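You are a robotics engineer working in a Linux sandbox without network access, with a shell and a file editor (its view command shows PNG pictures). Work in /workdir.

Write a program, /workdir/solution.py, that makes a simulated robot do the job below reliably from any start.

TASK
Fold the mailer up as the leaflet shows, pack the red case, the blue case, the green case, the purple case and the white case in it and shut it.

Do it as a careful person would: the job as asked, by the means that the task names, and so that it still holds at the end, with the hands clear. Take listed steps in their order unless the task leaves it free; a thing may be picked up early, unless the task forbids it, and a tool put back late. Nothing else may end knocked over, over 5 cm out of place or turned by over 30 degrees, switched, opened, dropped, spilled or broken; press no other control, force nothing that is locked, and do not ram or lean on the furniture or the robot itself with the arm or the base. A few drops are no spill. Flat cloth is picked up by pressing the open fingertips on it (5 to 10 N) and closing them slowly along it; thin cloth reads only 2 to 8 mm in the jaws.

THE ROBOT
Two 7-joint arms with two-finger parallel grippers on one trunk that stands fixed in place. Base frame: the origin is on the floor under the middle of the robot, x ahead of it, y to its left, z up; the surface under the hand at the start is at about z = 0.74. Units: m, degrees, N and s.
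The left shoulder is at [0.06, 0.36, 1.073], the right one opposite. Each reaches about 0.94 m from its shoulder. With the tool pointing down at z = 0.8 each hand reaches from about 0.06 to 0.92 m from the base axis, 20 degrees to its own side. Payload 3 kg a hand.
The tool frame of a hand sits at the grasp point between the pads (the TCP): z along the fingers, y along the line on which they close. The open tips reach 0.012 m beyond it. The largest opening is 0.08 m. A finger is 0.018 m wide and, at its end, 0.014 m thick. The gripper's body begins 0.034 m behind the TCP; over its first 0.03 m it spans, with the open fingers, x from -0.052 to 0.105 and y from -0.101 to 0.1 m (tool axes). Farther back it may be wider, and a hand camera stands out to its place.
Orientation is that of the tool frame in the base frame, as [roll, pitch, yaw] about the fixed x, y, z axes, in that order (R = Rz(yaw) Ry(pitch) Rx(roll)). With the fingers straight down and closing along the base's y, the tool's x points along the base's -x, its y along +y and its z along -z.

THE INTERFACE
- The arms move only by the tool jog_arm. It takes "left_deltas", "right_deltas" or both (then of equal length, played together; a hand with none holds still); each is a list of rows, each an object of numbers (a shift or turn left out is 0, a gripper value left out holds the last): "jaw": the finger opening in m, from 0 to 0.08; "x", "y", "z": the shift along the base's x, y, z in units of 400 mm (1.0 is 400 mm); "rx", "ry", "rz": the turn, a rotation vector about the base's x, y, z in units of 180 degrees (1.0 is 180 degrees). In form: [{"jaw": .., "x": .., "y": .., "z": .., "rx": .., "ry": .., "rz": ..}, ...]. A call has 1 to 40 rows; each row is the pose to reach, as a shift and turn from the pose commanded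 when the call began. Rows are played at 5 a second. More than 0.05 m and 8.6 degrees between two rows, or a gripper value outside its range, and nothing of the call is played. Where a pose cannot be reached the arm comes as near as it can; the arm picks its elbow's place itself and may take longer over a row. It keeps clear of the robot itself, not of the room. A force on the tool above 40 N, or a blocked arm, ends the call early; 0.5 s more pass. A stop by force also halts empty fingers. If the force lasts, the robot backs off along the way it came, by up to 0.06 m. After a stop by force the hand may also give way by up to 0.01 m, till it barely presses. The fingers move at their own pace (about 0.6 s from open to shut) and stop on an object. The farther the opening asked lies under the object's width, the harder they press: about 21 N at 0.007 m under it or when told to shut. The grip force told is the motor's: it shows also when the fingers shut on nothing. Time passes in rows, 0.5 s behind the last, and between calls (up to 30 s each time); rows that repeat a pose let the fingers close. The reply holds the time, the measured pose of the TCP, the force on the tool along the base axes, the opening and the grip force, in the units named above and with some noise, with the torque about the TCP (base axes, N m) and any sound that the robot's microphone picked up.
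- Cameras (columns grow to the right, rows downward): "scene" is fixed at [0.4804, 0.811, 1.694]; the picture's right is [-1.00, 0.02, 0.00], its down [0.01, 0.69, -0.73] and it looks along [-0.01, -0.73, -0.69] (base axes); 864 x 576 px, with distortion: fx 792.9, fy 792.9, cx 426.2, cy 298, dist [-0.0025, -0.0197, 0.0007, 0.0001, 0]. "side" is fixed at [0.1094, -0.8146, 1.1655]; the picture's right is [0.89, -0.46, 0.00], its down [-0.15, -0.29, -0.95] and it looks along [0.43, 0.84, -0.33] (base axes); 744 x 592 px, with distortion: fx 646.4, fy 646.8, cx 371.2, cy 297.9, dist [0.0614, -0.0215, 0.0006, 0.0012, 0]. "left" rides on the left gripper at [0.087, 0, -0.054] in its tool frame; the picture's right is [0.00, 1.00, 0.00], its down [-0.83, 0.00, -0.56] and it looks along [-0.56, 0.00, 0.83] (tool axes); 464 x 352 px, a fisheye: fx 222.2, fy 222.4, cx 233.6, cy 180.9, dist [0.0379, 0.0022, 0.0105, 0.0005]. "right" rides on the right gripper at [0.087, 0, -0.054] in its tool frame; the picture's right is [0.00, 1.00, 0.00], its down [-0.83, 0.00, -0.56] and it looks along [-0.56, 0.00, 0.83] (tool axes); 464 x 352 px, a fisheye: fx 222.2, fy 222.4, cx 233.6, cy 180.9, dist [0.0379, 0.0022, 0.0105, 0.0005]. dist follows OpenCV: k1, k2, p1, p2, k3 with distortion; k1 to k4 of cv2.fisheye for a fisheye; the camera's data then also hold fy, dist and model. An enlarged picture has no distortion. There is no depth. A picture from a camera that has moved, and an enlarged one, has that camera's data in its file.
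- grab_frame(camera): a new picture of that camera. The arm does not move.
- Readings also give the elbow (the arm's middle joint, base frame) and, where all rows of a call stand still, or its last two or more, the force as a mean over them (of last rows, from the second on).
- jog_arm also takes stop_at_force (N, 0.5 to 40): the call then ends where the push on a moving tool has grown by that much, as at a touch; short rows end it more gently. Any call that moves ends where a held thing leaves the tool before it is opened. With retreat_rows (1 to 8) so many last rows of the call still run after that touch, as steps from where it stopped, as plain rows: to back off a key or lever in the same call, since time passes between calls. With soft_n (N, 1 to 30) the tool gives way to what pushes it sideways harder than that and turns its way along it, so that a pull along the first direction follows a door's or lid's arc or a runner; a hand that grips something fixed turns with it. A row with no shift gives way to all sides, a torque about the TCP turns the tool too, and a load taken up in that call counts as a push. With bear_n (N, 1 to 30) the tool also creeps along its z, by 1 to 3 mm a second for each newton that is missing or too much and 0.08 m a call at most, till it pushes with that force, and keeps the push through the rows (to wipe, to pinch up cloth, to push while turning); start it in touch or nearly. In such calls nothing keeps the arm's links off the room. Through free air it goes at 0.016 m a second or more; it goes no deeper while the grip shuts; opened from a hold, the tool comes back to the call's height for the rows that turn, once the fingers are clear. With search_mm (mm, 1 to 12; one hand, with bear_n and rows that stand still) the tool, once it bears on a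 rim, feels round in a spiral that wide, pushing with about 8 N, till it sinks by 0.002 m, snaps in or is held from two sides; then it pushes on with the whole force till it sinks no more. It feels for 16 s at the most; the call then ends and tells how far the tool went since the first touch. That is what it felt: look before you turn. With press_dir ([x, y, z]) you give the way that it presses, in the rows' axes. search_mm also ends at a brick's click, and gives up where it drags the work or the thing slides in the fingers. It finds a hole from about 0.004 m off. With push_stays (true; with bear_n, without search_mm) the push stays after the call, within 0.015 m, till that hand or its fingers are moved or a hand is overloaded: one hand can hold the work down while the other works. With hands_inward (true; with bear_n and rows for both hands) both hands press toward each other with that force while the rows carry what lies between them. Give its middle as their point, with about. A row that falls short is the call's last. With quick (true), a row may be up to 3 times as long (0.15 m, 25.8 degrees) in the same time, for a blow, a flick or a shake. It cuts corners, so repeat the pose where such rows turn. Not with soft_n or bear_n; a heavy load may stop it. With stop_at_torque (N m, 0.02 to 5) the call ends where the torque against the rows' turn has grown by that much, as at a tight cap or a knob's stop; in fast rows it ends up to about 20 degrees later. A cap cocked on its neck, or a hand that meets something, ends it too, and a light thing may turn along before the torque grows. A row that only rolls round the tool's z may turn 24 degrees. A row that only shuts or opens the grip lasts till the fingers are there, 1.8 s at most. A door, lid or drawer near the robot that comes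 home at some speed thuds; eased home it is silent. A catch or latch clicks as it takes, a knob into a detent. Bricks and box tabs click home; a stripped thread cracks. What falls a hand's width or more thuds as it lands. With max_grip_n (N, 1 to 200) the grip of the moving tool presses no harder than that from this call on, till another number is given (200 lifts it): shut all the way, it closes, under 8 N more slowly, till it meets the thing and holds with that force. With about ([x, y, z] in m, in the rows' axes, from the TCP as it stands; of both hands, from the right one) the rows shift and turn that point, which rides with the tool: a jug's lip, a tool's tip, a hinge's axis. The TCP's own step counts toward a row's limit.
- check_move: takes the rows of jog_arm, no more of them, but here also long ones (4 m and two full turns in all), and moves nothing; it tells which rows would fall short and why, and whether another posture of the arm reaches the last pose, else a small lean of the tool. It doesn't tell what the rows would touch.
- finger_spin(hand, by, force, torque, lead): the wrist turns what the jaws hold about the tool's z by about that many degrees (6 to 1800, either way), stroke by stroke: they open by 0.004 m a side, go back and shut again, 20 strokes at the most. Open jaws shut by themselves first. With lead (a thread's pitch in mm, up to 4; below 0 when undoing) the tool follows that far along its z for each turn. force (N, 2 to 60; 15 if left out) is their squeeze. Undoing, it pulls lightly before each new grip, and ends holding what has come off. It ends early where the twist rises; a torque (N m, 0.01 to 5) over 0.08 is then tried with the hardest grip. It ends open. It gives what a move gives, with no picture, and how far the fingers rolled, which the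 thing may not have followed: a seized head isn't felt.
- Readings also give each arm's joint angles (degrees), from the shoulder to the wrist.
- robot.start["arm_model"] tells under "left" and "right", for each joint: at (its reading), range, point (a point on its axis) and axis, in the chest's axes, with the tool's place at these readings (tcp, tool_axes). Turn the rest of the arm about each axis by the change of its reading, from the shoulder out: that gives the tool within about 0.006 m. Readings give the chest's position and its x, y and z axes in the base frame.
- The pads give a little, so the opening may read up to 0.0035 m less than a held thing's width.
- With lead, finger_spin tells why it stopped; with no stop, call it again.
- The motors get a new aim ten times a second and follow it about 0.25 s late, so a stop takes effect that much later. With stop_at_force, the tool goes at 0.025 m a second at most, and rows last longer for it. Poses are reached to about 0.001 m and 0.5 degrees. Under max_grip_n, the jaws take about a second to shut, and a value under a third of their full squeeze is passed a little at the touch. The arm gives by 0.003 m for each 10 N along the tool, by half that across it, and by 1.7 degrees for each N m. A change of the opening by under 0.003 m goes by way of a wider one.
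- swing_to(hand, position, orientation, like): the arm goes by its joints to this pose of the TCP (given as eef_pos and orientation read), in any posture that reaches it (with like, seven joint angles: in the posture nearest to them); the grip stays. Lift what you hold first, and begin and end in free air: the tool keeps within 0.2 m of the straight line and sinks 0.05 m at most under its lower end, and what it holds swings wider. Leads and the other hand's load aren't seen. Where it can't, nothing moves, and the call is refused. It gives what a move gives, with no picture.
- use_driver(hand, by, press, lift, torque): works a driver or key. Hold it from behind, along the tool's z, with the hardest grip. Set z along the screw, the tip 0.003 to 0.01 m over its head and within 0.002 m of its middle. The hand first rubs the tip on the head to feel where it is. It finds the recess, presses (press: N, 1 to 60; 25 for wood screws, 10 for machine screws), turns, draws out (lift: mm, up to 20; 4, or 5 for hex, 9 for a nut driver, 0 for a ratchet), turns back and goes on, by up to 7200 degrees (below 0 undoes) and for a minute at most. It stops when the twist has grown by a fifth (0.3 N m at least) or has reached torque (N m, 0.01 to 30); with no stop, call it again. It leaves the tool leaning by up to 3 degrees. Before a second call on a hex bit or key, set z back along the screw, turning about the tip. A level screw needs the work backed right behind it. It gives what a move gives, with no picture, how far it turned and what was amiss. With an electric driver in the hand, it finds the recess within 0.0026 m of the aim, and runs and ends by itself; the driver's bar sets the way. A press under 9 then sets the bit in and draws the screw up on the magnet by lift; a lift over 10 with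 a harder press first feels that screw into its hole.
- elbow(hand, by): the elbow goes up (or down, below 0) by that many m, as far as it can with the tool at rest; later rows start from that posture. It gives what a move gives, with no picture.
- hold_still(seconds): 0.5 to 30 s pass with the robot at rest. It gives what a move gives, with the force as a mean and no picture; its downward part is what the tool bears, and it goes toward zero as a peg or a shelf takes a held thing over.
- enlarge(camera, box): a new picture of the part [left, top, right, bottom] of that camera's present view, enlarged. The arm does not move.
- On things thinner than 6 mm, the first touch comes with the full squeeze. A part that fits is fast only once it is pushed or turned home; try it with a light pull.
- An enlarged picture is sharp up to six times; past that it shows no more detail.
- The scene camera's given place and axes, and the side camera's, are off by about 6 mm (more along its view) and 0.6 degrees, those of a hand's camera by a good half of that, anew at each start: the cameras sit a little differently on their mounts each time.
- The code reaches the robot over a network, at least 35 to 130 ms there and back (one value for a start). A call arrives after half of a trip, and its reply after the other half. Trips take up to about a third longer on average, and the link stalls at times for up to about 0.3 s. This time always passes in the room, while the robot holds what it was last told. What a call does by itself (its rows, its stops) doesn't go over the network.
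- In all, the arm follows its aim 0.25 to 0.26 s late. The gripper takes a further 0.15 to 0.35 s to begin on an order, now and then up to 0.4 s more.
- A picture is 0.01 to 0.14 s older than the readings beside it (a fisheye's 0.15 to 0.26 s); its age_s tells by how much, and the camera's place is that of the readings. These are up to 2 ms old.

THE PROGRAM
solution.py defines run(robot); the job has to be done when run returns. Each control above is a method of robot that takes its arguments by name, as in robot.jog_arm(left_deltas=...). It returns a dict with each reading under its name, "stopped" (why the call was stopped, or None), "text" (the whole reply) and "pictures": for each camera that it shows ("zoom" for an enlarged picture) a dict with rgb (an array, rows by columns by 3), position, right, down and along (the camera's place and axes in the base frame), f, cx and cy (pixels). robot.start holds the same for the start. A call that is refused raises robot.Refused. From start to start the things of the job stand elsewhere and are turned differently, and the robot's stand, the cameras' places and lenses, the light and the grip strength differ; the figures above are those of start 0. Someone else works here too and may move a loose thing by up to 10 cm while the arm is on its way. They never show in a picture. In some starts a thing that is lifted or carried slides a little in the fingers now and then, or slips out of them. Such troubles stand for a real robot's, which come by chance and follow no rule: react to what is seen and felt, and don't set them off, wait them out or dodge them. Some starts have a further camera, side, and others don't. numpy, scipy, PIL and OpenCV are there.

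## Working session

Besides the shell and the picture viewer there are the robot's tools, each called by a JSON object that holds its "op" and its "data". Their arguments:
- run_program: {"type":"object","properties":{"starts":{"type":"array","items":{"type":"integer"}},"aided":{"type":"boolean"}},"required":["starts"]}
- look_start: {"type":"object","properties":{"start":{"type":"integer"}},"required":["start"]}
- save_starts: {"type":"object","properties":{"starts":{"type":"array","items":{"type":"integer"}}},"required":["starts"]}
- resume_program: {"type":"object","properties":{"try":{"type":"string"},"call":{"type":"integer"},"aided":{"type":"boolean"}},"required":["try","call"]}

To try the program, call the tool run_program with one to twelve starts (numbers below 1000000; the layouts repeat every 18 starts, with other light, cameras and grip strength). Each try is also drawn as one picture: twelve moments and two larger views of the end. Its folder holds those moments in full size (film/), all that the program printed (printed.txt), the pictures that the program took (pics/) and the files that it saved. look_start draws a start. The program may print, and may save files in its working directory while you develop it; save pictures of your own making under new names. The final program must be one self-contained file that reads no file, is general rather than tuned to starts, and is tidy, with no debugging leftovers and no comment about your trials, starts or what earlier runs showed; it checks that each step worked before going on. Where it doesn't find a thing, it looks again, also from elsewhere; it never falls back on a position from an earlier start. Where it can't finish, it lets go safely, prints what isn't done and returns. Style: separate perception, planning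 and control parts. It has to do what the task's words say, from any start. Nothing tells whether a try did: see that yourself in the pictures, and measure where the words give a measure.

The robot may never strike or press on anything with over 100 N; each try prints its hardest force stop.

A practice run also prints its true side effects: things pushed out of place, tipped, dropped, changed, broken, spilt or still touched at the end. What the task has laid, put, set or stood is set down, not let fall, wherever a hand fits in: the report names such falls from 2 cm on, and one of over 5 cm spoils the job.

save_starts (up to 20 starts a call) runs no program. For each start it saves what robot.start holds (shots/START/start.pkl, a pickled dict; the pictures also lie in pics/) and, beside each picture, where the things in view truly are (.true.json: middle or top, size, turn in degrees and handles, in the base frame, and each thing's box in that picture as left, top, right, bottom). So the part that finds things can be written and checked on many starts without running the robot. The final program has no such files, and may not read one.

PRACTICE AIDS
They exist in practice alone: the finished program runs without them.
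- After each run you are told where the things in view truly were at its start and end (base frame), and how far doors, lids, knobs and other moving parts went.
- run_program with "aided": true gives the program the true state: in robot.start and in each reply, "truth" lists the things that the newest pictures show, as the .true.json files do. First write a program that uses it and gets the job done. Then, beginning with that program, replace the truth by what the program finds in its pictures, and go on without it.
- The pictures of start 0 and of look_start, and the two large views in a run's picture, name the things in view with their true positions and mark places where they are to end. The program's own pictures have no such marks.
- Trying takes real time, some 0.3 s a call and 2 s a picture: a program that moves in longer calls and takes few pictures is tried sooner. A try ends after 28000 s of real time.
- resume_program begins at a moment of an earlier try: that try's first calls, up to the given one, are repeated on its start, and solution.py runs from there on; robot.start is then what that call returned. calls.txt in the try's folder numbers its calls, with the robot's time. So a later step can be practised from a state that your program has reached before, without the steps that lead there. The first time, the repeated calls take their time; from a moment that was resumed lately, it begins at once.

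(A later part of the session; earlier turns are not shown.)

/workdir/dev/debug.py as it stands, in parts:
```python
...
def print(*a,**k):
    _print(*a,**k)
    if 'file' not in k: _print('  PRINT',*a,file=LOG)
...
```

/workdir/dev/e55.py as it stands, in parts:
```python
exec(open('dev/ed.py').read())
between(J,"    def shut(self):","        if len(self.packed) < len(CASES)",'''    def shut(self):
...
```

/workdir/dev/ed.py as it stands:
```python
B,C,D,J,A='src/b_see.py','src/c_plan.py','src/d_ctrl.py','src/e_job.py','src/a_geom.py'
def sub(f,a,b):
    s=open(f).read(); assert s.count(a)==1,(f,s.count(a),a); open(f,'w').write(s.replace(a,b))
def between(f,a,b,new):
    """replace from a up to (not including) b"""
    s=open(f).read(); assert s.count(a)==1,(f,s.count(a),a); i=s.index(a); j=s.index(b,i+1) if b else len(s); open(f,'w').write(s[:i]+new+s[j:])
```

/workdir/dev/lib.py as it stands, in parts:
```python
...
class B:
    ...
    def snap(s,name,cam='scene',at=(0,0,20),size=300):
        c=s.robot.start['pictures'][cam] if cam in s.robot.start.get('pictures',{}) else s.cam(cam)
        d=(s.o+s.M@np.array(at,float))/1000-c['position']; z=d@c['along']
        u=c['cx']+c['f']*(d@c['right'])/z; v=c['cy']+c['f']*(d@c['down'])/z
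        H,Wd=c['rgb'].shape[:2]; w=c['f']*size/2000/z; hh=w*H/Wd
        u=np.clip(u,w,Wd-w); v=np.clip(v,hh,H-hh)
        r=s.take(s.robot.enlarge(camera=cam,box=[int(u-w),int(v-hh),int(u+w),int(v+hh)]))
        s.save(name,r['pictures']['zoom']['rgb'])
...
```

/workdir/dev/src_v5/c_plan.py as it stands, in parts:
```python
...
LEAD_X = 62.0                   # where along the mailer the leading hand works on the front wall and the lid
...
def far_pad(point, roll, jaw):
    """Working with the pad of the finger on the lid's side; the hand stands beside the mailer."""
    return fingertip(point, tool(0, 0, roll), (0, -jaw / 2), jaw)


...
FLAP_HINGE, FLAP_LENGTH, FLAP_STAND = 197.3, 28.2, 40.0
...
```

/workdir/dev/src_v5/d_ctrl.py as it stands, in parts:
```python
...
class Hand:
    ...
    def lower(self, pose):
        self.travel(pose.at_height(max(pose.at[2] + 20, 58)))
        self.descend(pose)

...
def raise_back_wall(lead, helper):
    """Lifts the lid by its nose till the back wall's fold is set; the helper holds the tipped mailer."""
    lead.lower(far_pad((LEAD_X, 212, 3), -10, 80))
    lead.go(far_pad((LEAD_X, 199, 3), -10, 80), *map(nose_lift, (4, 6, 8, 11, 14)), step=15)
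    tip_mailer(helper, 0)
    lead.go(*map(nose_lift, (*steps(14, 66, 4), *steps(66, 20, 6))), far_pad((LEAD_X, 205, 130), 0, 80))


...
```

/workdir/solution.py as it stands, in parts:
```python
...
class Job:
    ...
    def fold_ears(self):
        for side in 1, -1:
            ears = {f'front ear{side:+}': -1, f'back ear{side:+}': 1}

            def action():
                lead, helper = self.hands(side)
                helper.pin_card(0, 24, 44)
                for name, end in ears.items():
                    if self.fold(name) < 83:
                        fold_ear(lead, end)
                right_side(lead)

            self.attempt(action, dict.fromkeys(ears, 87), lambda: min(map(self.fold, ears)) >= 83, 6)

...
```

View /workdir/runs/120_start147/film.png

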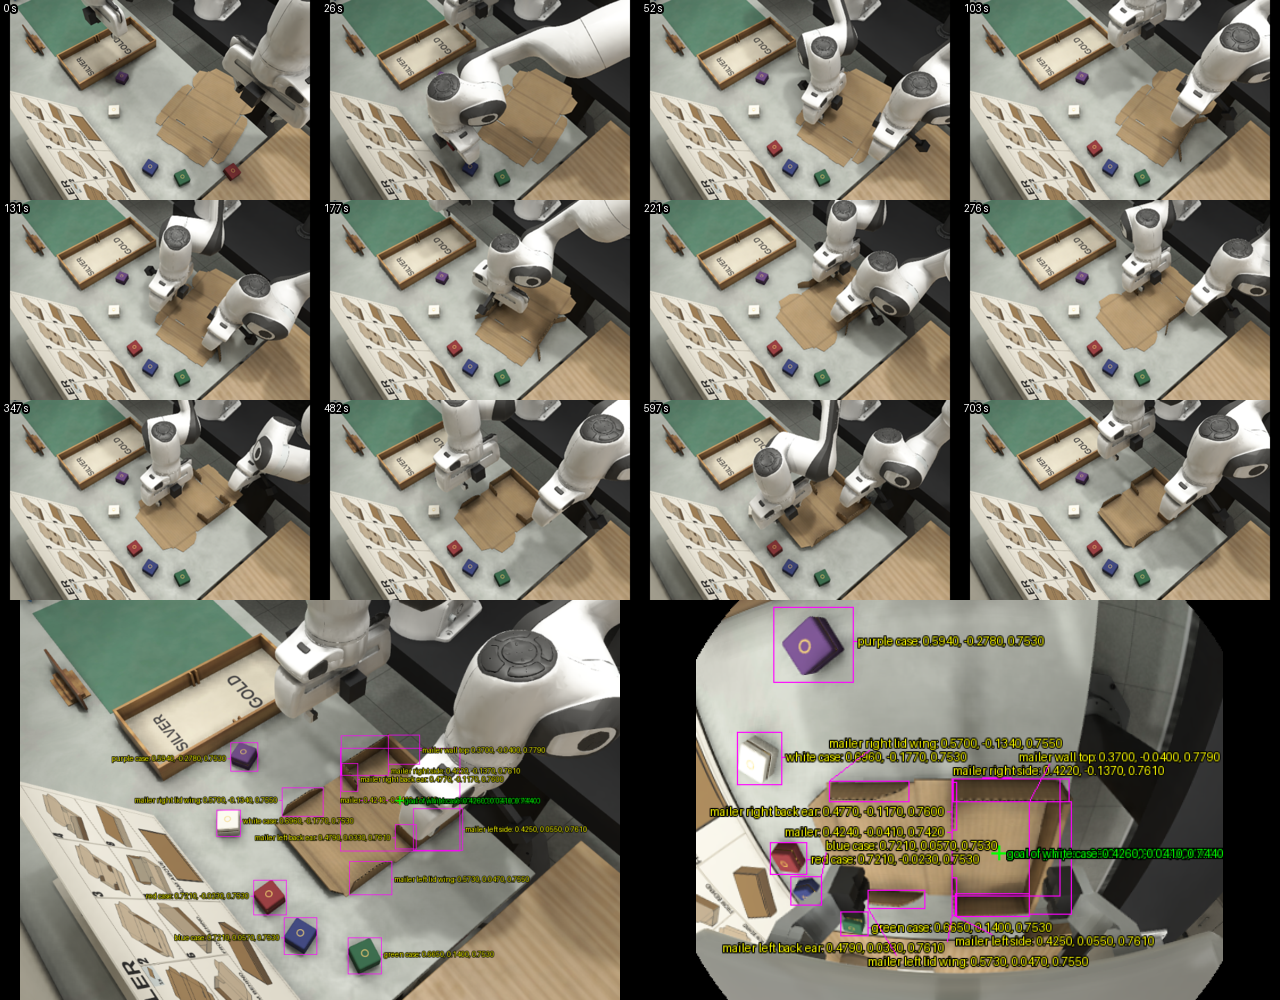

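```bash
cd /workdir; tail -75 runs/120_start147/calls.txt | tr '\n' ';'; ls runs/120_start147/pics | tail -24 | tr '\n' ' '; sed -n 158,184p src/c_plan.py; sed -n 233,300p src/c_plan.py
```

```text
231 557.5 s jog_arm;232 558.9 s jog_arm;233 563.2 s jog_arm;234 566.2 s jog_arm;235 576.8 s hold_still;236 579.4 s jog_arm;237 580.7 s jog_arm;238 583.5 s jog_arm;239 583.6 s grab_frame;240 583.6 s grab_frame;241 587.1 s swing_to;242 589.8 s jog_arm;243 591.8 s jog_arm;244 593.1 s jog_arm;245 594.3 s jog_arm;246 597.1 s jog_arm;247 599.0 s jog_arm;248 599.8 s jog_arm;249 601.4 s jog_arm;250 602.9 s jog_arm;251 604.5 s jog_arm;252 612.2 s jog_arm;253 614.7 s hold_still;254 616.3 s jog_arm;255 617.9 s jog_arm;256 619.0 s jog_arm;257 620.6 s jog_arm;258 623.0 s jog_arm;259 625.8 s jog_arm;260 625.9 s grab_frame;261 626.0 s grab_frame;262 629.1 s jog_arm;263 631.1 s jog_arm;264 632.7 s jog_arm;265 634.0 s jog_arm;266 636.4 s jog_arm;267 638.1 s jog_arm;268 639.5 s jog_arm;269 642.0 s jog_arm;270 644.6 s jog_arm;271 644.7 s grab_frame;272 644.7 s grab_frame;273 647.6 s jog_arm;274 649.6 s jog_arm;275 651.4 s jog_arm;276 652.7 s jog_arm;277 655.3 s jog_arm;278 657.3 s jog_arm;279 658.8 s jog_arm;280 661.4 s jog_arm;281 664.0 s jog_arm;282 664.0 s grab_frame;283 664.1 s grab_frame;284 667.3 s jog_arm;285 669.4 s jog_arm;286 671.0 s jog_arm;287 672.4 s jog_arm;288 674.9 s jog_arm;289 676.7 s jog_arm;290 678.2 s jog_arm;291 680.8 s jog_arm;292 683.4 s jog_arm;293 683.4 s grab_frame;294 683.5 s grab_frame;295 686.5 s jog_arm;296 688.5 s jog_arm;297 690.1 s jog_arm;298 691.5 s jog_arm;299 694.0 s jog_arm;300 695.9 s jog_arm;301 697.4 s jog_arm;302 700.0 s jog_arm;303 702.6 s jog_arm;304 702.6 s grab_frame;305 702.7 s grab_frame;282_left.json 282_left.png 283_right.json 283_right.png 304_left.json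 304_left.png 305_right.json 305_right.png 316_left.json 316_left.png 317_right.json 317_right.png 328_left.json 328_left.png 329_right.json 329_right.png 339_left.json 339_left.png 340_right.json 340_right.png 351_left.json 351_left.png 352_right.json 352_right.png FLAP_HINGE, FLAP_LENGTH, FLAP_STAND = 197.3, 28.2, 40.0


def flap_pinch(point, squeeze=None, sink=0.0, give=0.0):
    """The near finger stands on the lid while the far pad is at a point (out from the flap's hinge, up)."""
    out, up = point
    raised = 13 if up > CARD else 0
    span = vec(out + FLAP_STAND + raised, up - CARD)
    jaw = np.linalg.norm(span) - raised
    pose = far_pad((40, FLAP_HINGE + out, up - sink), bearing(span), jaw)
    return Pose(pose.at, rot('x', give) @ pose.axes, None if squeeze is None else jaw - squeeze)


def flap_tip(angle):
    """Where the far pad's end has to be to hold the flap at an angle."""
    edge = point = (0, CARD / 2) + FLAP_LENGTH * heading(angle) + CARD / 2 * heading(angle - 90)
    for _ in range(4):
        roll = bearing(point + (FLAP_STAND + 13, -CARD))
        point = edge - 9 * heading(max(angle, roll + 90))
        point[1] = max(point[1], 0.5)
    return point


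def lid_point(wall, lid, short=0.0):
    """(y, z) on the lid's outer face, `short` of its nose, with the back wall and the lid folded by these angles."""
    return (56.5, CARD / 2) + 37.5 * heading(wall) + (103.3 - short) * heading(wall + lid) + CARD / 2 * heading(wall + lid - 90)

# ---- Room on the table ----

SIDES_ROOM, EARS_ROOM = rectangle(-165, 165, -32, 32), rectangle(-142, 142, -114, 114)
STATION_ROOM = mirrored([(118, -140), (118, 95), (160, 112), (160, 198), (90, 262)])
PIVOT = vec(0, 43)              # middle of the flat blank
FINGER_PRINT = np.array([(x, s * y) for x in (-11, 0, 11) for y in (26, 37, 48) for s in (1, -1)])
HAND_PRINT = np.array([(x, y) for x in (-36, 0, 36) for y in (-101, -50, 50, 101)] + [(x, y) for x in (-52, 70, 105) for y in (-50, 0, 50)])
CAMERA_PRINT = np.array([(x, y) for x in range(-30, 136, 15) for y in range(-45, 46, 15)])      # of a hand that leans to and fro


def clearance(grid, mask):
    """Distance of each cell from the marked ones."""
    return ndimage.distance_transform_edt(~mask) * grid.cell if mask.any() else np.full(grid.shape, 1000.0)


def stretch(hand, points):
    return np.linalg.norm(points - SHOULDER[hand], axis=-1)


def hand_at(pose, side):
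    """The hand that is on this side of a mailer."""
    return 'left' if side * heading(pose[2])[1] > 0 else 'right'


def other_hand(hand):
    return 'left' if hand == 'right' else 'right'


def lead_side(pose):
    """The side of the mailer whose hand reaches the flap more easily."""
    return min((1, -1), key=lambda side: stretch(hand_at(pose, side), placed((40 * side, 210), pose)))


def farthest_work(pose):
    """How far a hand has to reach for the wings and the flap of a mailer."""
    needs = [(side, (65 * side, 155)) for side in (1, -1)] + [(lead_side(pose), (25 * lead_side(pose), 215))]
    return max(stretch(hand_at(pose, side), placed(point, pose)) for side, point in needs)


def choose_station(table, mailer):
    """A pose at the near edge, with the mailer's front hanging over it and room for the hands on both sides."""
    room = clearance(table.grid, ~table.free & (table.depth(table.grid.points) > 15))
    outline = np.concatenate([np.linspace(a, b, 6) for a, b in zip(STATION_ROOM[1:-2], STATION_ROOM[2:-1])])

    def cost(pose):
        cramped = np.clip(95 - table.grid.value(room, placed(outline, pose)), 0, None).mean()
        return (cramped + max(0, farthest_work(pose) - REACH + 15) + 0.03 * np.linalg.norm(pose[:2] - mailer.pose[:2])
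                - 0.1 * table.depth(pose[:2]))

    places = itertools.product((85, 74), np.arange(-250, 251, 5))
    return min((vec(*placed(place, table.edge), table.edge[2] - 90) for place in places), key=cost)


def strayed(pose, station):
    """Whether a mailer is so far off its station that the hands may lack the room or the reach."""
    off = pose - station
    return np.hypot(*off[:2]) > 35 or abs(wrap(off[2])) > 12 or farthest_work(pose) > max(REACH - 8, farthest_work(station) + 12)


def sides_free(mailer):
    """Whether neither the lid nor the front stands in the way of a hand that takes a side wall."""
    wall, lid, *front = (mailer.folds.get(name, 0) for name in ('back wall', 'lid', *FRONT))
    return wall + lid < 45 and front_point(*front, 37)[1] < 58


@dataclass
class Slide:
    """How a hand that pinches a side wall moves the mailer."""
```

```bash
cd /workdir; cat > dev/x_snapflap.py <<'E'

_cf=crease_flap
def crease_flap(hand,*a):
    try: _cf(hand,*a)
    except Hitch:
        SPY.snap('hitch','scene',at=(40,200,20),size=260); raise
E
./mk dev 6 dev/x_snapflap.py; sed -n '/#### 6/,/#### 7/p' runs/113_start133/log.txt | cut -c1-170 | head -40;  grep -h "FIT.* f=" runs/0[789]*/log.txt runs/1*/log.txt | grep -v "bw=" | grep -o " f=[0-9/-]*" | sort | uniq -c | tr '\n' ';' | tr -s ' '
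```

```text
#### 6 folding the flap and the back wall (call 102, 516 s)
103 519s _cross<travel |l 186,38.7,198.8 F0,-0,1 j79.8/0 |r -56,-53.6,58.6 F-0,0,-0 j30.3/0 | 
104 521s descend<lower |r -55,-52.8,26.2 F0,-0,0 j30.3/0 | 
105 522s grip<hold_front_wall |r -55,-52.7,26.3 F0,-0,0 j9.5/29 | 
106 524s tip_mailer<hold_front_wall |r -55,-54.9,26.8 F0,0,-0 j9.5/29 |  M-1.8,0.4,-91 t4
107 527s _cross<travel |l 40,196.5,57.6 F1,-0,-0 j75.7/0 | 
108 529s descend<lower |l 41,196.8,23.2 F0,-1,-1 j75.7/0 | 
109 530s crease_flap<flap |l 41,196.9,19.5 F-0,-1,2 j75.8/0 | 
110 531s crease_flap<flap |l 41,195.2,20.0 F1,3,0 j58.0/2 |r y-56.9 F4 |  M-1.8,-1.6,-91 t4
111 533s crease_flap<flap |l 42,189.2,17.3 F2,9,3 j58.7/5 |r y-59.4 F11 | l=5 f=13 M-1.9,-5.6,-91 t1
112 535s crease_flap<flap |l 42,189.1,14.6 F4,8,11 j58.3/4 |r y-59.2 F9 | f=17
113 542s crease_flap<flap |l 40,166.5,24.8 F2,4,13 j26.4/0 |r y-56.5 F4 | bw=-5 f=43 M-1.8,-2.6,-91 t1
114 544s wait<crease_flap |l y166.5 F13 |r y-56.5 F4 | 
115 546s crease_flap<flap |l 40,183.2,22.6 F2,-2,14 j55.0/0 |r y-56.1 F3 | f=32
116 548s crease_flap<flap |l 40,181.6,83.7 F1,-1,-0 j55.0/0 | l=-0 M-1.8,-0.6,-91 t4
117 549s tip_mailer<flap |r -55,-52.7,26.4 F0,-0,0 j9.3/30 |  M-1.8,0.4,-91 t0
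118 551s grip<let_go |r 533,30.3,26.5 F0,0,0 j27.3/0 | 
119 553s _cross<travel |l -130,99.3,170.4 F-0,-1,0 j79.7/0 | bw=0
120 556s _cross<travel |r 130,101.2,169.4 F0,0,0 j80.2/0 | 
  FIT 2v matched 0.98 cpu 0.3 err [0.9 1.  0.2] w+=100/94 w-=100/94 f=37/32
123 558s make_way<go_to_station |r 200,101.1,199.7 F0,-0,0 j80.2/0 | 
124 562s _cross<travel |l -98,0.7,57.9 F1,-0,-0 j26.2/0 | 
125 564s descend<lower |l -98,-0.4,27.6 F0,-0,0 j26.2/0 | 
126 566s grip<slide_mailer |l -98,-0.4,27.7 F-0,-0,0 j2.9/16 |  M-2.0,-1.0,-91 t0
127 568s slide_mailer<go_to_station |l -99,-15.4,27.9 F0,1,-0 j2.9/16 |  M-1.8,-15.0,-90 t0
128 569s grip<slide_mailer |l -99,-15.3,28.0 F0,-0,-0 j25.6/0 | 
129 574s _cross<travel |l -129,43.4,170.3 F0,0,-0 j80.2/0 |r 130,43.6,169.7 F-0,0,-0 j80.2/0 | 
  FIT 2v matched 0.98 cpu 0.1 err [ 0.5  0.4 -0.3] w+=100/94 w-=100/94
132 577s _cross<travel |l 185,42.4,199.4 F1,0,0 j80.2/0 |r -55,-54.1,57.9 F1,-0,0 j30.6/0 | 
133 579s descend<lower |r -55,-52.6,26.8 F0,-0,0 j30.6/0 | 
134 581s grip<hold_front_wall |r -55,-52.5,26.9 F0,0,0 j9.3/29 |  M-1.4,0.5,-90 t0
135 582s tip_mailer<hold_front_wall |r -54,-55.2,26.7 F-0,0,-0 j9.3/29 |  M-0.4,0.5,-90 t4
136 585s _cross<travel |l 40,195.9,58.1 F0,-0,1 j76.0/0 | 
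137 587s descend<lower |l 40,197.0,23.5 F0,1,-0 j76.0/0 | 
138 588s crease_flap<flap |l 40,196.9,19.7 F0,0,0 j76.0/0 | 
139 590s crease_flap<flap |l 40,193.3,19.3 F-0,0,0 j56.5/0 | 
140 591s crease_flap<flap |l 40,185.8,15.9 F-1,1,2 j56.5/0 | f=52
141 593s crease_flap<flap |l 40,186.3,14.3 F2,-5,15 j57.7/3 | l=5 f=46 M-0.4,-0.5,-90 t2
142 600s crease_flap<flap |l 39,165.2,25.1 F1,1,13 j28.7/1 |r y-55.0 F3 | bw=-6 f=127
143 603s wait<crease_flap |l y165.1 F14 | 
 1 f=1/0; 4 f=2/0; 1 f=21/22; 2 f=3/0; 1 f=35/30; 1 f=35/32; 1 f=36/30; 2 f=36/31; 1 f=37/30; 2 f=37/32; 1 f=37/33; 1 f=4/0; 1 f=44/42; 2 f=58/61; 1 f=59/61; 6 f=59/62; 1 f=59/63; 1 f=60/61; 7 f=60/62; 4 f=60/63; 3 f=61/62; 4 f=61/63; 2 f=61/64; 1 f=62/61; 1 f=62/62; 3 f=62/63; 5 f=62/64; 2 f=63/65; 1 f=64/62; 1 f=64/64; 1 f=64/65; 1 f=64/66; 2 f=64/67; 12 f=65/54; 1 f=65/67; 1 f=65/68; 1 f=66/64; 1 f=66/66; 1 f=66/68; 1 f=67/69; 1 f=69/70; 1 f=70/72; 1 f=71/65; 1 f=71/71;
```

{"op": "run_program", "data": {"starts": [147], "aided": true}}

```text
start 147: the program ran to its end; ended at 697 s after 301 calls; force stops 0; side effects: none; picture: runs/121_start147/film.png
truly, at the start (base frame, m): mailer middle [0.48, 0.032, 0.741], turned 105.0 degrees; red case middle [0.535, 0.22, 0.753], turned 174.0 degrees; mailer inside top [0.478, 0.031, 0.743], turned 105.0 degrees; blue case middle [0.721, 0.057, 0.753], turned -71.0 degrees; green case middle [0.665, 0.14, 0.753], turned 166.0 degrees; purple case middle [0.594, -0.278, 0.753], turned 117.0 degrees; white case middle [0.696, -0.177, 0.753], turned -125.0 degrees; wooden cloth tray middle [0.564, -0.42, 0.76], turned -90.0 degrees; mailer right front ear middle [0.524, 0.162, 0.741], turned to 0.0 degrees (shut 90.0, open 0.0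); mailer right side middle [0.451, 0.143, 0.741], turned to 0.0 degrees (shut 90.0, open 0.0); mailer front wall middle [0.553, 0.051, 0.741], turned to -0.0 degrees (shut 90.0, open 0.0); mailer wall top middle [0.574, 0.056, 0.741], turned to -0.0 degrees (shut 90.0, open 0.0); mailer left side middle [0.509, -0.08, 0.741], turned to 0.0 degrees (shut 90.0, open 0.0); mailer right back ear middle [0.379, 0.124, 0.741], turned to 0.0 degrees (shut 90.0, open 0.0); mailer inner wall middle [0.595, 0.062, 0.741], turned to 0.0 degrees (shut 90.0, open 0.0); mailer left front ear middle [0.582, -0.06, 0.741], turned to -0.0 degrees (shut 90.0, open 0.0)
truly, at the end (base frame, m): mailer middle [0.421, -0.048, 0.742], turned -95.0 degrees; red case middle [0.722, -0.023, 0.753], turned -180.0 degrees; mailer inside top [0.423, -0.048, 0.744], turned -95.0 degrees; blue case middle [0.721, 0.057, 0.753], turned -71.0 degrees; green case middle [0.665, 0.14, 0.753], turned 166.0 degrees; purple case middle [0.594, -0.278, 0.753], turned 117.0 degrees; white case middle [0.696, -0.177, 0.753], turned -125.0 degrees; mailer left side middle [0.429, 0.048, 0.761], turned to 91.8 degrees (shut 90.0, open 0.0); mailer right back ear middle [0.469, -0.127, 0.76], turned to 89.1 degrees (shut 90.0, open 0.0); mailer left back ear middle [0.479, 0.022, 0.76], turned to 94.5 degrees (shut 90.0, open 0.0); mailer right side middle [0.414, -0.144, 0.761], turned to 91.5 degrees (shut 90.0, open 0.0); mailer right lid wing middle [0.561, -0.15, 0.755], turned to 95.9 degrees (shut 90.0, open 0.0); mailer left front ear middle [0.374, 0.029, 0.759], turned to 89.5 degrees (shut 90.0, open 0.0); mailer right front ear middle [0.362, -0.117, 0.759], turned to 89.5 degrees (shut 90.0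, open 0.0); mailer left lid wing middle [0.576, 0.031, 0.755], turned to 95.4 degrees (shut 90.0, open 0.0); mailer wall top middle [0.368, -0.044, 0.779], turned to 80.4 degrees (shut 90.0, open 0.0)
truly, parts that move: mailer right front ear turns from 90 (shut) to 0 (open) degrees: 0 at the start, -68.1 to 152.2 on the way, 89.5 at the end; mailer right side turns from 90 (shut) to 0 (open) degrees: 0 at the start, 0 to 157.1 on the way, 91.5 at the end; mailer front wall turns from 90 (shut) to 0 (open) degrees: -0 at the start, -0 to 91.7 on the way, 89.3 at the end; mailer wall top turns from 90 (shut) to 0 (open) degrees: -0 at the start, -0.4 to 99.3 on the way, 80.4 at the end; mailer left side turns from 90 (shut) to 0 (open) degrees: 0 at the start, 0 to 155.7 on the way, 91.8 at the end; mailer right back ear turns from 90 (shut) to 0 (open) degrees: 0 at the start, -68.1 to 154.5 on the way, 89.1 at the end; mailer inner wall turns from 90 (shut) to 0 (open) degrees: 0 at the start, -0.3 to 109.6 on the way, 98.4 at the end; mailer left front ear turns from 90 (shut) to 0 (open) degrees: -0 at the start, -63.7 to 152.9 on the way, 89.5 at the end
Looking again: something was in the way of the fingers
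Looking again: something was in the way of the fingers
Looking again: something was in the way of the fingers
Looking again: something was in the way of the fingers
FAILED it did not work in 4 tries
```

```bash
cd /workdir; cp dev/final_v5.py solution.py; sed -n '/#### 6/,$p' runs/121_start147/log.txt | cut -c1-170 | head -48; ls runs/121_start147
```

```text
#### 6 folding the flap and the back wall (call 237, 584 s)
238 586s _cross<travel |l -58,-51.4,57.8 F1,1,0 j29.9/0 |r 181,53.4,199.8 F1,0,-0 j79.7/0 | 
239 588s descend<lower |l -54,-52.5,27.3 F0,0,-0 j29.9/0 | 
240 590s grip<hold_front_wall |l -54,-52.5,27.3 F0,-0,0 j9.2/41 | 
241 591s tip_mailer<hold_front_wall |l -54,-54.3,26.9 F-1,1,1 j9.2/41 |  M0.1,0.8,-93 t4
242 594s _cross<travel |l y-54.9 F3 |r 39,195.6,59.6 F0,-1,-0 j76.3/0 | 
243 596s descend<lower |l y-54.8 F4 |r 41,197.4,23.7 F-0,-0,0 j76.3/0 | 
244 598s crease_flap<crease_flap |l y-54.8 F3 |r 40,196.3,19.5 F-1,1,1 j76.4/0 | 
245 599s crease_flap<crease_flap |l y-57.0 F5 |r 43,195.1,20.3 F1,3,1 j57.5/2 |  M0.3,-2.1,-93 t4
246 601s crease_flap<crease_flap |l y-58.7 F13 |r 43,189.8,16.4 F4,10,3 j58.2/5 | l=5 f=15 M0.5,-5.1,-94 t1
247 602s crease_flap<crease_flap |l y-58.7 F12 |r 43,189.7,14.4 F7,6,17 j58.1/4 | f=18
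248 609s crease_flap<crease_flap |l y-57.8 F10 |r 42,167.6,24.5 F3,9,15 j26.9/0 | f=116
249 612s wait<crease_flap |l y-57.8 F10 |r y167.5 F19 | 
250 613s crease_flap<crease_flap |l y-58.0 F10 |r 42,183.3,22.5 F4,1,13 j55.1/0 | f=64
251 615s crease_flap<crease_flap |l y-55.1 F3 |r 42,181.6,82.4 F-1,-1,-1 j55.8/0 | l=-0 M0.2,-0.1,-93 t3
252 616s tip_mailer<flap |l -53,-52.1,26.7 F-1,-0,4 j8.8/41 |  M1.1,1.9,-93 t0
253 618s grip<let_go |l 380,12.7,25.8 F0,-1,1 j27.2/0 | 
254 620s _cross<travel |r 132,108.6,171.1 F1,-1,-0 j79.9/0 | 
255 623s _cross<travel |l -129,93.7,168.4 F-0,1,0 j79.5/0 | 
  FIT 2v matched 0.99 cpu 0.3 err [-0.7 -0.  -0.2] w+=104/96 w-=102/96 f=63/64
258 626s _cross<travel |l -55,-52.9,56.2 F-1,-0,-0 j29.7/0 |r 170,109.5,199.0 F0,-0,1 j79.9/0 | 
259 628s descend<lower |l -54,-52.3,26.8 F0,0,0 j29.7/0 | 
260 630s grip<hold_front_wall |l -54,-52.3,27.0 F-0,0,0 j9.1/41 | 
261 631s tip_mailer<hold_front_wall |l -54,-54.4,26.8 F-0,-0,1 j9.1/41 |  M-1.1,1.6,-93 t4
262 633s _cross<travel |r 62,170.5,56.2 F-1,1,-1 j79.9/0 | 
263 635s descend<lower |r 62,174.4,44.2 F-0,0,2 j79.9/0 | l=-3 f=54 touch
  PRINT Looking again: something was in the way of the fingers
264 637s grip<let_go |l 378,12.3,26.8 F0,0,0 j27.2/0 | f=52 M429.0,-44.0,-93 t1
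265 639s _cross<travel |l -129,36.8,169.5 F-1,1,0 j80.3/0 | l=-1
266 642s _cross<travel |r 131,50.7,167.9 F1,-1,-0 j79.9/0 | 
  FIT 2v matched 0.98 cpu 0.3 err [ 0.2 -0.5 -0.3] w+=105/96 w-=103/96 f=63/51 bw=1/-1
269 644s _cross<travel |l -54,-52.5,55.1 F0,0,-0 j30.2/0 |r 183,55.0,199.1 F1,-1,-0 j79.9/0 | 
270 646s descend<lower |l -56,-52.4,28.1 F1,1,-0 j30.2/0 | 
271 648s grip<hold_front_wall |l -56,-52.3,27.8 F0,-0,0 j9.3/41 |  M-0.6,1.8,-93 t0
272 649s tip_mailer<hold_front_wall |l -54,-55.2,27.8 F0,-0,2 j9.3/41 |  M1.5,-0.1,-93 t4
273 652s _cross<travel |l y-55.8 F3 |r 63,174.6,58.2 F-1,-0,-0 j79.9/0 | 
274 654s descend<lower |r 62,175.0,43.6 F1,0,0 j79.9/0 | l=-3 touch
  PRINT Looking again: something was in the way of the fingers
275 655s grip<let_go |l 377,12.8,27.8 F-0,0,-0 j27.2/0 | l=-1 M427.0,-46.0,-93 t1
276 658s _cross<travel |l -129,33.6,170.1 F-1,1,-0 j79.9/0 | 
277 660s _cross<travel |r 129,53.3,168.8 F-0,-0,-1 j79.9/0 | 
  FIT 2v matched 0.99 cpu 0.4 err [ 0.4 -0.2 -0.6] w+=105/96 w-=103/96 f=62/53 bw=1/-0
280 663s _cross<travel |l -55,-51.7,56.4 F0,0,0 j29.9/0 |r 182,57.7,199.8 F1,1,0 j79.9/0 | 
281 665s descend<lower |l -55,-53.4,28.3 F0,0,-0 j29.9/0 | 
282 666s grip<hold_front_wall |l -55,-53.4,28.4 F-0,0,0 j9.2/41 | 
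283 668s tip_mailer<hold_front_wall |l -55,-55.6,28.1 F0,1,0 j9.2/41 |  M-0.2,-0.4,-94 t4
284 670s _cross<travel |r 61,171.1,57.5 F-0,1,0 j79.9/0 | 
285 672s descend<lower |r 61,174.4,42.2 F-0,1,2 j79.9/0 | l=-3 f=49 touch
calls.txt
film
film.png
log.txt
pics
printed.txt
solution.py
states.pkl
views.pkl
```

```bash
cd /workdir; grep -l "f=65/54" runs/*/log.txt; cat > dev/e56.py <<'E'
exec(open('dev/ed.py').read())
sub(D,"    lead.lower(far_pad((LEAD_X, 212, 3), -10, 80))","    lead.lower(far_pad((LEAD_X, FLAP_HINGE + FLAP_LENGTH + 2, 3), -10, 80))")
E
python3 dev/e56.py; ./mk dev 6 121_start147 6; grep -n "def far_pad" -A3 src/c_plan.py; grep -h -B1 "PRINT Looking again: something was in the way of the fingers" runs/0[789]*/log.txt runs/1*/log.txt | grep -v "PRINT\|^--" | cut -c1-150 | head -40
```

```text
runs/073_start10/log.txt
resume /workdir/runs/121_start147 call 237
68:def far_pad(point, roll, jaw):
69-    """Working with the pad of the finger on the lid's side; the hand stands beside the mailer."""
70-    return fingertip(point, tool(0, 0, roll), (0, -jaw / 2), jaw)
71-
434 979s move_case<park |r 471,-62.4,41.6 F-1,1,-0 j52.1/0 p[ 1 -1 26] t0 |  touch
440 992s move_case<park |r 472,-61.8,41.7 F0,0,1 j52.1/0 p[ 2 -1 26] t0 |  touch
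446 1006s move_case<park |r 473,-62.9,41.8 F0,-0,0 j52.1/0 p[ 3  0 26] t0 |  touch
452 1019s move_case<park |r 472,-63.4,41.5 F-0,-0,2 j52.0/0 p[ 2  0 26] t0 |  touch
458 1033s move_case<park |r 473,-62.3,41.9 F-1,-0,-0 j52.2/0 p[ 3 -1 26] t0 |  touch
464 1047s move_case<park |r 476,-64.4,41.7 F0,1,0 j52.0/0 p[ 6  1 26] t0 |  touch
470 1061s move_case<park |r 474,-61.0,41.7 F1,-0,0 j51.8/0 p[ 4 -2 26] t0 |  touch
476 1074s move_case<park |r 474,-61.7,41.8 F0,0,1 j52.0/0 p[ 3 -2 26] t0 |  touch
482 1087s move_case<park |r 473,-64.0,41.5 F-0,0,2 j51.9/0 p[ 3  1 26] t0 |  touch
488 1100s move_case<park |r 474,-63.2,41.8 F0,-0,-1 j52.1/0 p[ 4  0 26] t0 |  touch
494 1113s move_case<park |r 473,-64.2,41.5 F0,-0,0 j52.2/0 p[ 3  1 25] t0 |  touch
500 1126s move_case<park |r 473,-63.1,41.5 F-1,-1,2 j51.8/0 p[ 3  0 26] t0 |  touch
83 210s descend<lower |l y0.7 F24 |r 124,-40.7,47.3 F1,0,-0 j35.5/0 | s+=85 touch
340 818s descend<lower |r -1,-83.9,47.5 F0,-0,1 j79.9/0 |  touch
358 866s descend<lower |l -1,215.9,15.2 F-0,-0,1 j0.0/23 |  touch
368 899s descend<lower |l -1,215.1,15.2 F-1,-0,0 j0.1/23 |  touch
378 928s descend<lower |l 1,216.0,15.3 F-0,1,1 j0.0/23 |  touch
83 204s descend<lower |l y0.2 F25 |r 124,-41.9,48.5 F-0,0,1 j35.6/0 | s+=86 touch
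96 231s descend<lower |l y-0.1 F23 |r 125,-41.0,46.9 F0,-1,1 j32.6/0 | s+=83 fe+=-35 touch
109 257s descend<lower |l y0.3 F25 |r 124,-41.9,46.3 F0,-0,-1 j35.1/0 | fe+=-38 touch
122 283s descend<lower |l y0.7 F24 |r 124,-41.0,46.0 F-1,0,-0 j35.5/0 |  touch
135 310s descend<lower |l y0.3 F24 |r 125,-41.7,45.7 F1,-1,2 j32.5/0 |  touch
148 336s descend<lower |l y0.6 F26 |r 124,-42.0,46.1 F0,-1,1 j32.4/0 |  touch
101 246s descend<lower |l 125,-42.8,47.8 F-1,0,0 j35.3/0 |r y0.7 F25 | s-=86 fe-=-37 touch
114 271s descend<lower |l 126,-43.4,46.7 F-1,1,-0 j35.7/0 |r y1.0 F26 | s-=84 touch
127 297s descend<lower |l 125,-43.3,46.0 F0,1,0 j27.1/0 |r y0.2 F24 | s-=82 touch
140 325s descend<lower |l 127,-42.5,45.4 F1,-2,1 j30.2/0 |r y-0.3 F23 |  touch
153 350s descend<lower |l 125,-41.2,45.8 F0,-2,-0 j35.0/0 |r y0.5 F26 | fe-=-40 touch
166 376s descend<lower |l 124,-40.0,46.1 F1,0,1 j35.1/0 |r y-0.6 F27 |  touch
256 626s descend<lower |r 62,176.1,42.3 F0,-0,1 j80.1/0 | l=-3 f=50 touch
252 601s descend<lower |l 61,175.1,21.6 F1,0,-0 j79.4/0 |  touch
336 790s move_case<carry |r 451,-191.4,52.3 F1,-1,0 j52.1/0 p[ 0  1 39] t0 |  touch
256 632s descend<lower |l 62,176.7,21.3 F0,0,1 j79.7/0 |  touch
  BLOCK white [ 438. -147.   77.] h28 tilt 46 m0.44 true tilt 90 z21 err [0. 8. 7.] at [ 82. -22.]
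  BLOCK white [ 747. -154.   90.] h28 tilt 52 m0.47 true tilt 90 z21 err [-2.  5.  7.] at [ 82. -23.]
  BLOCK white [ 753. -215.   86.] h29 tilt 54 m0.42 true tilt 90 z21 err [-1.  5.  8.] at [ 81. -26.]
267 664s descend<lower |l 62,175.8,21.8 F-0,-1,1 j79.9/0 |  touch
  BLOCK purple [ 416. -162.   88.] h31 tilt -52 m0.40 true tilt 90 z21 err [-1. -3. 10.] at [ 58. -27.]
  BLOCK purple [ 416. -162.   88.] h32 tilt -52 m0.41 true tilt 90 z21 err [-0. -3. 11.] at [ 58. -29.]
  BLOCK purple [ 417. -163.   86.] h31 tilt -48 m0.41 true tilt 90 z21 err [ 1. -4. 10.] at [ 57. -29.]
```

{"op": "resume_program", "data": {"try": "121_start147", "call": 237, "aided": true}}

```text
start 147: the program ran to its end; ended at 650 s after 34 calls; force stops 0; side effects: none; picture: runs/122_start147/film.png
truly, at the start (base frame, m): mailer middle [0.48, 0.032, 0.741], turned 105.0 degrees; red case middle [0.535, 0.22, 0.753], turned 174.0 degrees; mailer inside top [0.478, 0.031, 0.743], turned 105.0 degrees; blue case middle [0.721, 0.057, 0.753], turned -71.0 degrees; green case middle [0.665, 0.14, 0.753], turned 166.0 degrees; purple case middle [0.594, -0.278, 0.753], turned 117.0 degrees; white case middle [0.696, -0.177, 0.753], turned -125.0 degrees; wooden cloth tray middle [0.564, -0.42, 0.76], turned -90.0 degrees; mailer right front ear middle [0.524, 0.162, 0.741], turned to 0.0 degrees (shut 90.0, open 0.0); mailer right side middle [0.451, 0.143, 0.741], turned to 0.0 degrees (shut 90.0, open 0.0); mailer front wall middle [0.553, 0.051, 0.741], turned to -0.0 degrees (shut 90.0, open 0.0); mailer wall top middle [0.574, 0.056, 0.741], turned to -0.0 degrees (shut 90.0, open 0.0); mailer left side middle [0.509, -0.08, 0.741], turned to 0.0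 degrees (shut 90.0, open 0.0); mailer right back ear middle [0.379, 0.124, 0.741], turned to 0.0 degrees (shut 90.0, open 0.0); mailer inner wall middle [0.595, 0.062, 0.741], turned to 0.0 degrees (shut 90.0, open 0.0); mailer left front ear middle [0.582, -0.06, 0.741], turned to -0.0 degrees (shut 90.0, open 0.0)
truly, at the end (base frame, m): mailer middle [0.429, -0.044, 0.741], turned -93.0 degrees; red case middle [0.722, -0.023, 0.753], turned -180.0 degrees; mailer inside top [0.431, -0.044, 0.743], turned -93.0 degrees; blue case middle [0.721, 0.057, 0.753], turned -71.0 degrees; green case middle [0.665, 0.14, 0.753], turned 166.0 degrees; purple case middle [0.594, -0.278, 0.753], turned 117.0 degrees; white case middle [0.696, -0.177, 0.753], turned -125.0 degrees; mailer right lid wing middle [0.556, -0.143, 0.793], turned to 95.9 degrees (shut 90.0, open 0.0); mailer left side middle [0.435, 0.051, 0.76], turned to 91.8 degrees (shut 90.0, open 0.0); mailer right back ear middle [0.478, -0.122, 0.759], turned to 89.1 degrees (shut 90.0, open 0.0); mailer right side middle [0.423, -0.14, 0.76], turned to 91.5 degrees (shut 90.0, open 0.0); mailer left lid wing middle [0.567, 0.038, 0.793], turned to 95.5 degrees (shut 90.0, open 0.0); mailer left back ear middle [0.485, 0.027, 0.759], turned to 94.6 degrees (shut 90.0, open 0.0); mailer left front ear middle [0.38, 0.032, 0.759], turned to 89.5 degrees (shut 90.0, open 0.0); mailer right front ear middle [0.371, -0.114, 0.759], turned to 89.5 degrees (shut 90.0, open 0.0); mailer lid middle [0.565, -0.052, 0.78], turned to 0.7 degrees (shut 90.0, open 0.0)
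truly, parts that move: mailer right front ear turns from 90 (shut) to 0 (open) degrees: 0 at the start, -68.1 to 152.2 on the way, 89.5 at the end; mailer right side turns from 90 (shut) to 0 (open) degrees: 0 at the start, 0 to 157.1 on the way, 91.5 at the end; mailer front wall turns from 90 (shut) to 0 (open) degrees: -0 at the start, -0 to 91.7 on the way, 89.2 at the end; mailer wall top turns from 90 (shut) to 0 (open) degrees: -0 at the start, -0.4 to 99.3 on the way, 81.1 at the end; mailer left side turns from 90 (shut) to 0 (open) degrees: 0 at the start, 0 to 155.7 on the way, 91.8 at the end; mailer right back ear turns from 90 (shut) to 0 (open) degrees: 0 at the start, -68.1 to 154.5 on the way, 89.1 at the end; mailer inner wall turns from 90 (shut) to 0 (open) degrees: 0 at the start, -0.3 to 109.6 on the way, 97.6 at the end; mailer left front ear turns from 90 (shut) to 0 (open) degrees: -0 at the start, -63.7 to 152.9 on the way, 89.5 at the end
```

```bash
cd /workdir; cp dev/final_v5.py solution.py; cut -c1-170 runs/122_start147/log.txt | tail -18; python3 - <<'E'
import re
L=[l.split() for l in open('runs/120_start149/calls.txt')]
o='';t0=0
for l in L:
    t=float(l[1]); o+={'jog_arm':f'{t-t0:.0f} ','grab_frame':'G','hold_still':f'H{t-t0:.0f} ','swing_to':'S '}[l[3]]; t0=t
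    if o.endswith('GG'): o+=f' [{l[0]}]\n'
print(o)
E
```

```text
254 620s _cross<travel |r 131,109.7,170.7 F1,-1,0 j80.0/0 | 
255 622s _cross<travel |l -128,91.7,168.5 F-1,1,0 j80.2/0 | 
  FIT 2v matched 0.98 cpu 0.3 err [-0.9  0.2 -0.4] w+=104/96 f=62/63
258 626s _cross<travel |l -54,-53.7,56.5 F-0,1,-0 j30.4/0 |r 169,112.3,199.3 F0,1,-0 j80.0/0 | 
259 627s descend<lower |l -54,-52.9,27.1 F-0,0,0 j30.4/0 | 
260 629s grip<hold_front_wall |l -54,-52.9,27.2 F0,-0,0 j9.2/41 | 
261 630s tip_mailer<hold_front_wall |l -54,-54.9,27.2 F0,0,-1 j9.2/41 |  M0.1,1.0,-93 t4
262 633s _cross<travel |r 61,186.4,55.8 F0,0,-0 j80.0/0 | 
263 635s descend<lower |r 62,189.9,21.8 F-0,0,-0 j80.0/0 | 
264 637s raise_back_wall<back_wall |l y-57.0 F6 |r 62,145.7,59.1 F2,5,2 j80.0/0 | l=10 f=65 M-0.7,-2.1,-94 t4
265 638s tip_mailer<raise_back_wall |l -54,-54.0,27.1 F-1,-3,1 j9.2/41 |r y144.6 F3 | l=12 M0.3,-1.0,-93 t1
266 643s raise_back_wall<back_wall |r 63,165.0,143.4 F-1,0,-0 j80.0/0 | l=1 f=63 M0.1,1.0,-93 t0
267 645s grip<let_go |l 379,12.5,27.4 F-0,-0,-0 j27.2/0 | 
268 647s _cross<travel |l -130,32.3,170.1 F-0,1,-0 j80.0/0 | bw=25
269 650s _cross<travel |r 131,52.1,166.6 F-0,-0,-0 j80.0/0 | 
  FIT 2v matched 0.98 cpu 0.3 err [-0.5 -0.3 -0.6] s+=98/92 w+=105/96 w-=103/96 bw=26/25
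#### END 271 650 s
  TRUE clicks 0 fw=89 wt=81 iw=98 bw=25 l=1 f=63 s+=92 fe+=90 be+=89 w+=96 s-=92 fe-=90 be-=95 w-=96 | r[-36. 291.  13.]t0 b[-116.  286.   13.]t0 g[-196.  226.   13.]t0 p
2 GG [3]
2 GG [6]
4 GG [9]
5 G3 2 1 2 2 2 2 2 4 G3 2 2 2 2 2 2 2 4 S 2 2 2 2 3 2 2 2 1 6 1 2 4 3 H12 3 1 3 GG [51]
S 2 S 2 2 2 2 2 2 2 2 2 6 1 2 4 3 H13 3 2 3 GG [74]
S 2 4 2 3 3 2 4 GG [84]
2 S 2 2 2 2 2 2 2 5 H5 2 3 2 2 5 H5 2 3 1 3 1 1 3 GG [110]
S 2 S 2 2 2 2 3 2 2 5 H5 2 3 2 3 1 1 2 GG [131]
S 2 S 2 2 2 2 2 2 2 5 H5 2 3 1 3 1 1 3 GG [152]
S 3 S 2 2 2 2 2 2 2 5 H5 2 3 1 3 1 1 3 GG [173]
S 2 S 2 2 2 2 3 2 2 5 H5 2 3 2 2 5 H5 2 3 2 3 2 1 3 GG [200]
S 2 S 2 2 2 2 2 2 2 5 H5 2 3 2 3 1 1 3 GG [221]
S 2 S 2 2 2 2 3 3 4 5 4 H6 2 2 2 2 2 2 2 2 2 2 2 2 1 2 2 2 1 2 2 2 1 1 1 2 2 3 GG [262]
S S 3 S 2 2 2 2 3 2 2 2 2 1 6 1 1 4 3 H11 3 1 3 GG [287]
S 2 S 2 2 2 2 3 2 2 2 2 1 6 1 1 4 3 H11 3 1 3 GG [311]
S 3 2 2 1 3 2 1 2 2 2 7 H3 2 2 1 1 2 3 GG [332]
3 2 2 1 2 2 2 1 5 2 2 3 GG [346]
4 G1 3 2 1 4 3 2 2 1 4 GG [360]
2 G2 3 2 1 4 2 2 2 2 4 GG [374]
4 G3 3 2 1 3 2 2 2 2 4 GG [388]
5 G1 3 5 GG [395]
4 GG [398]
7 GG [401]
3 G2 3 2 2 3 2 2 2 1 4 GG [415]
4 G2 3 2 1 3 2 2 2 2 3 GG [429]
6 2 2 4 2 5 4 1 2 4 1 1 1 1 1 2 1 1 1 H6 3 4 4 GG [454]
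3 2 5 H5 3 GG [461]
4 
```

```bash
cd /workdir; cat > dev/e57.py <<'E'
exec(open('dev/ed.py').read())
sub(J,"lambda: min(map(self.fold, ears)) >= 83, 6)","lambda: min(map(self.fold, ears)) >= 83, 8)")
E
python3 dev/e57.py; ./mk final; cp solution.py dev/final_v6.py; rm -rf dev/src_v6; cp -r src dev/src_v6; awk 'length>140{print FILENAME":"FNR}' solution.py; grep -n "truth\|open(\|pickle\|start [0-9]\|trial" solution.py; diff dev/final_v5.py solution.py; for s in 158 159 160 161 162 163 165 166 167 175 183 187; do ls -d runs/*_start$s 2>/dev/null; done
```

```text
1641c1641
<     lead.lower(far_pad((LEAD_X, 212, 3), -10, 80))
---
>     lead.lower(far_pad((LEAD_X, FLAP_HINGE + FLAP_LENGTH + 2, 3), -10, 80))
1961c1961
<             self.attempt(action, dict.fromkeys(ears, 87), lambda: min(map(self.fold, ears)) >= 83, 6)
---
>             self.attempt(action, dict.fromkeys(ears, 87), lambda: min(map(self.fold, ears)) >= 83, 8)
```

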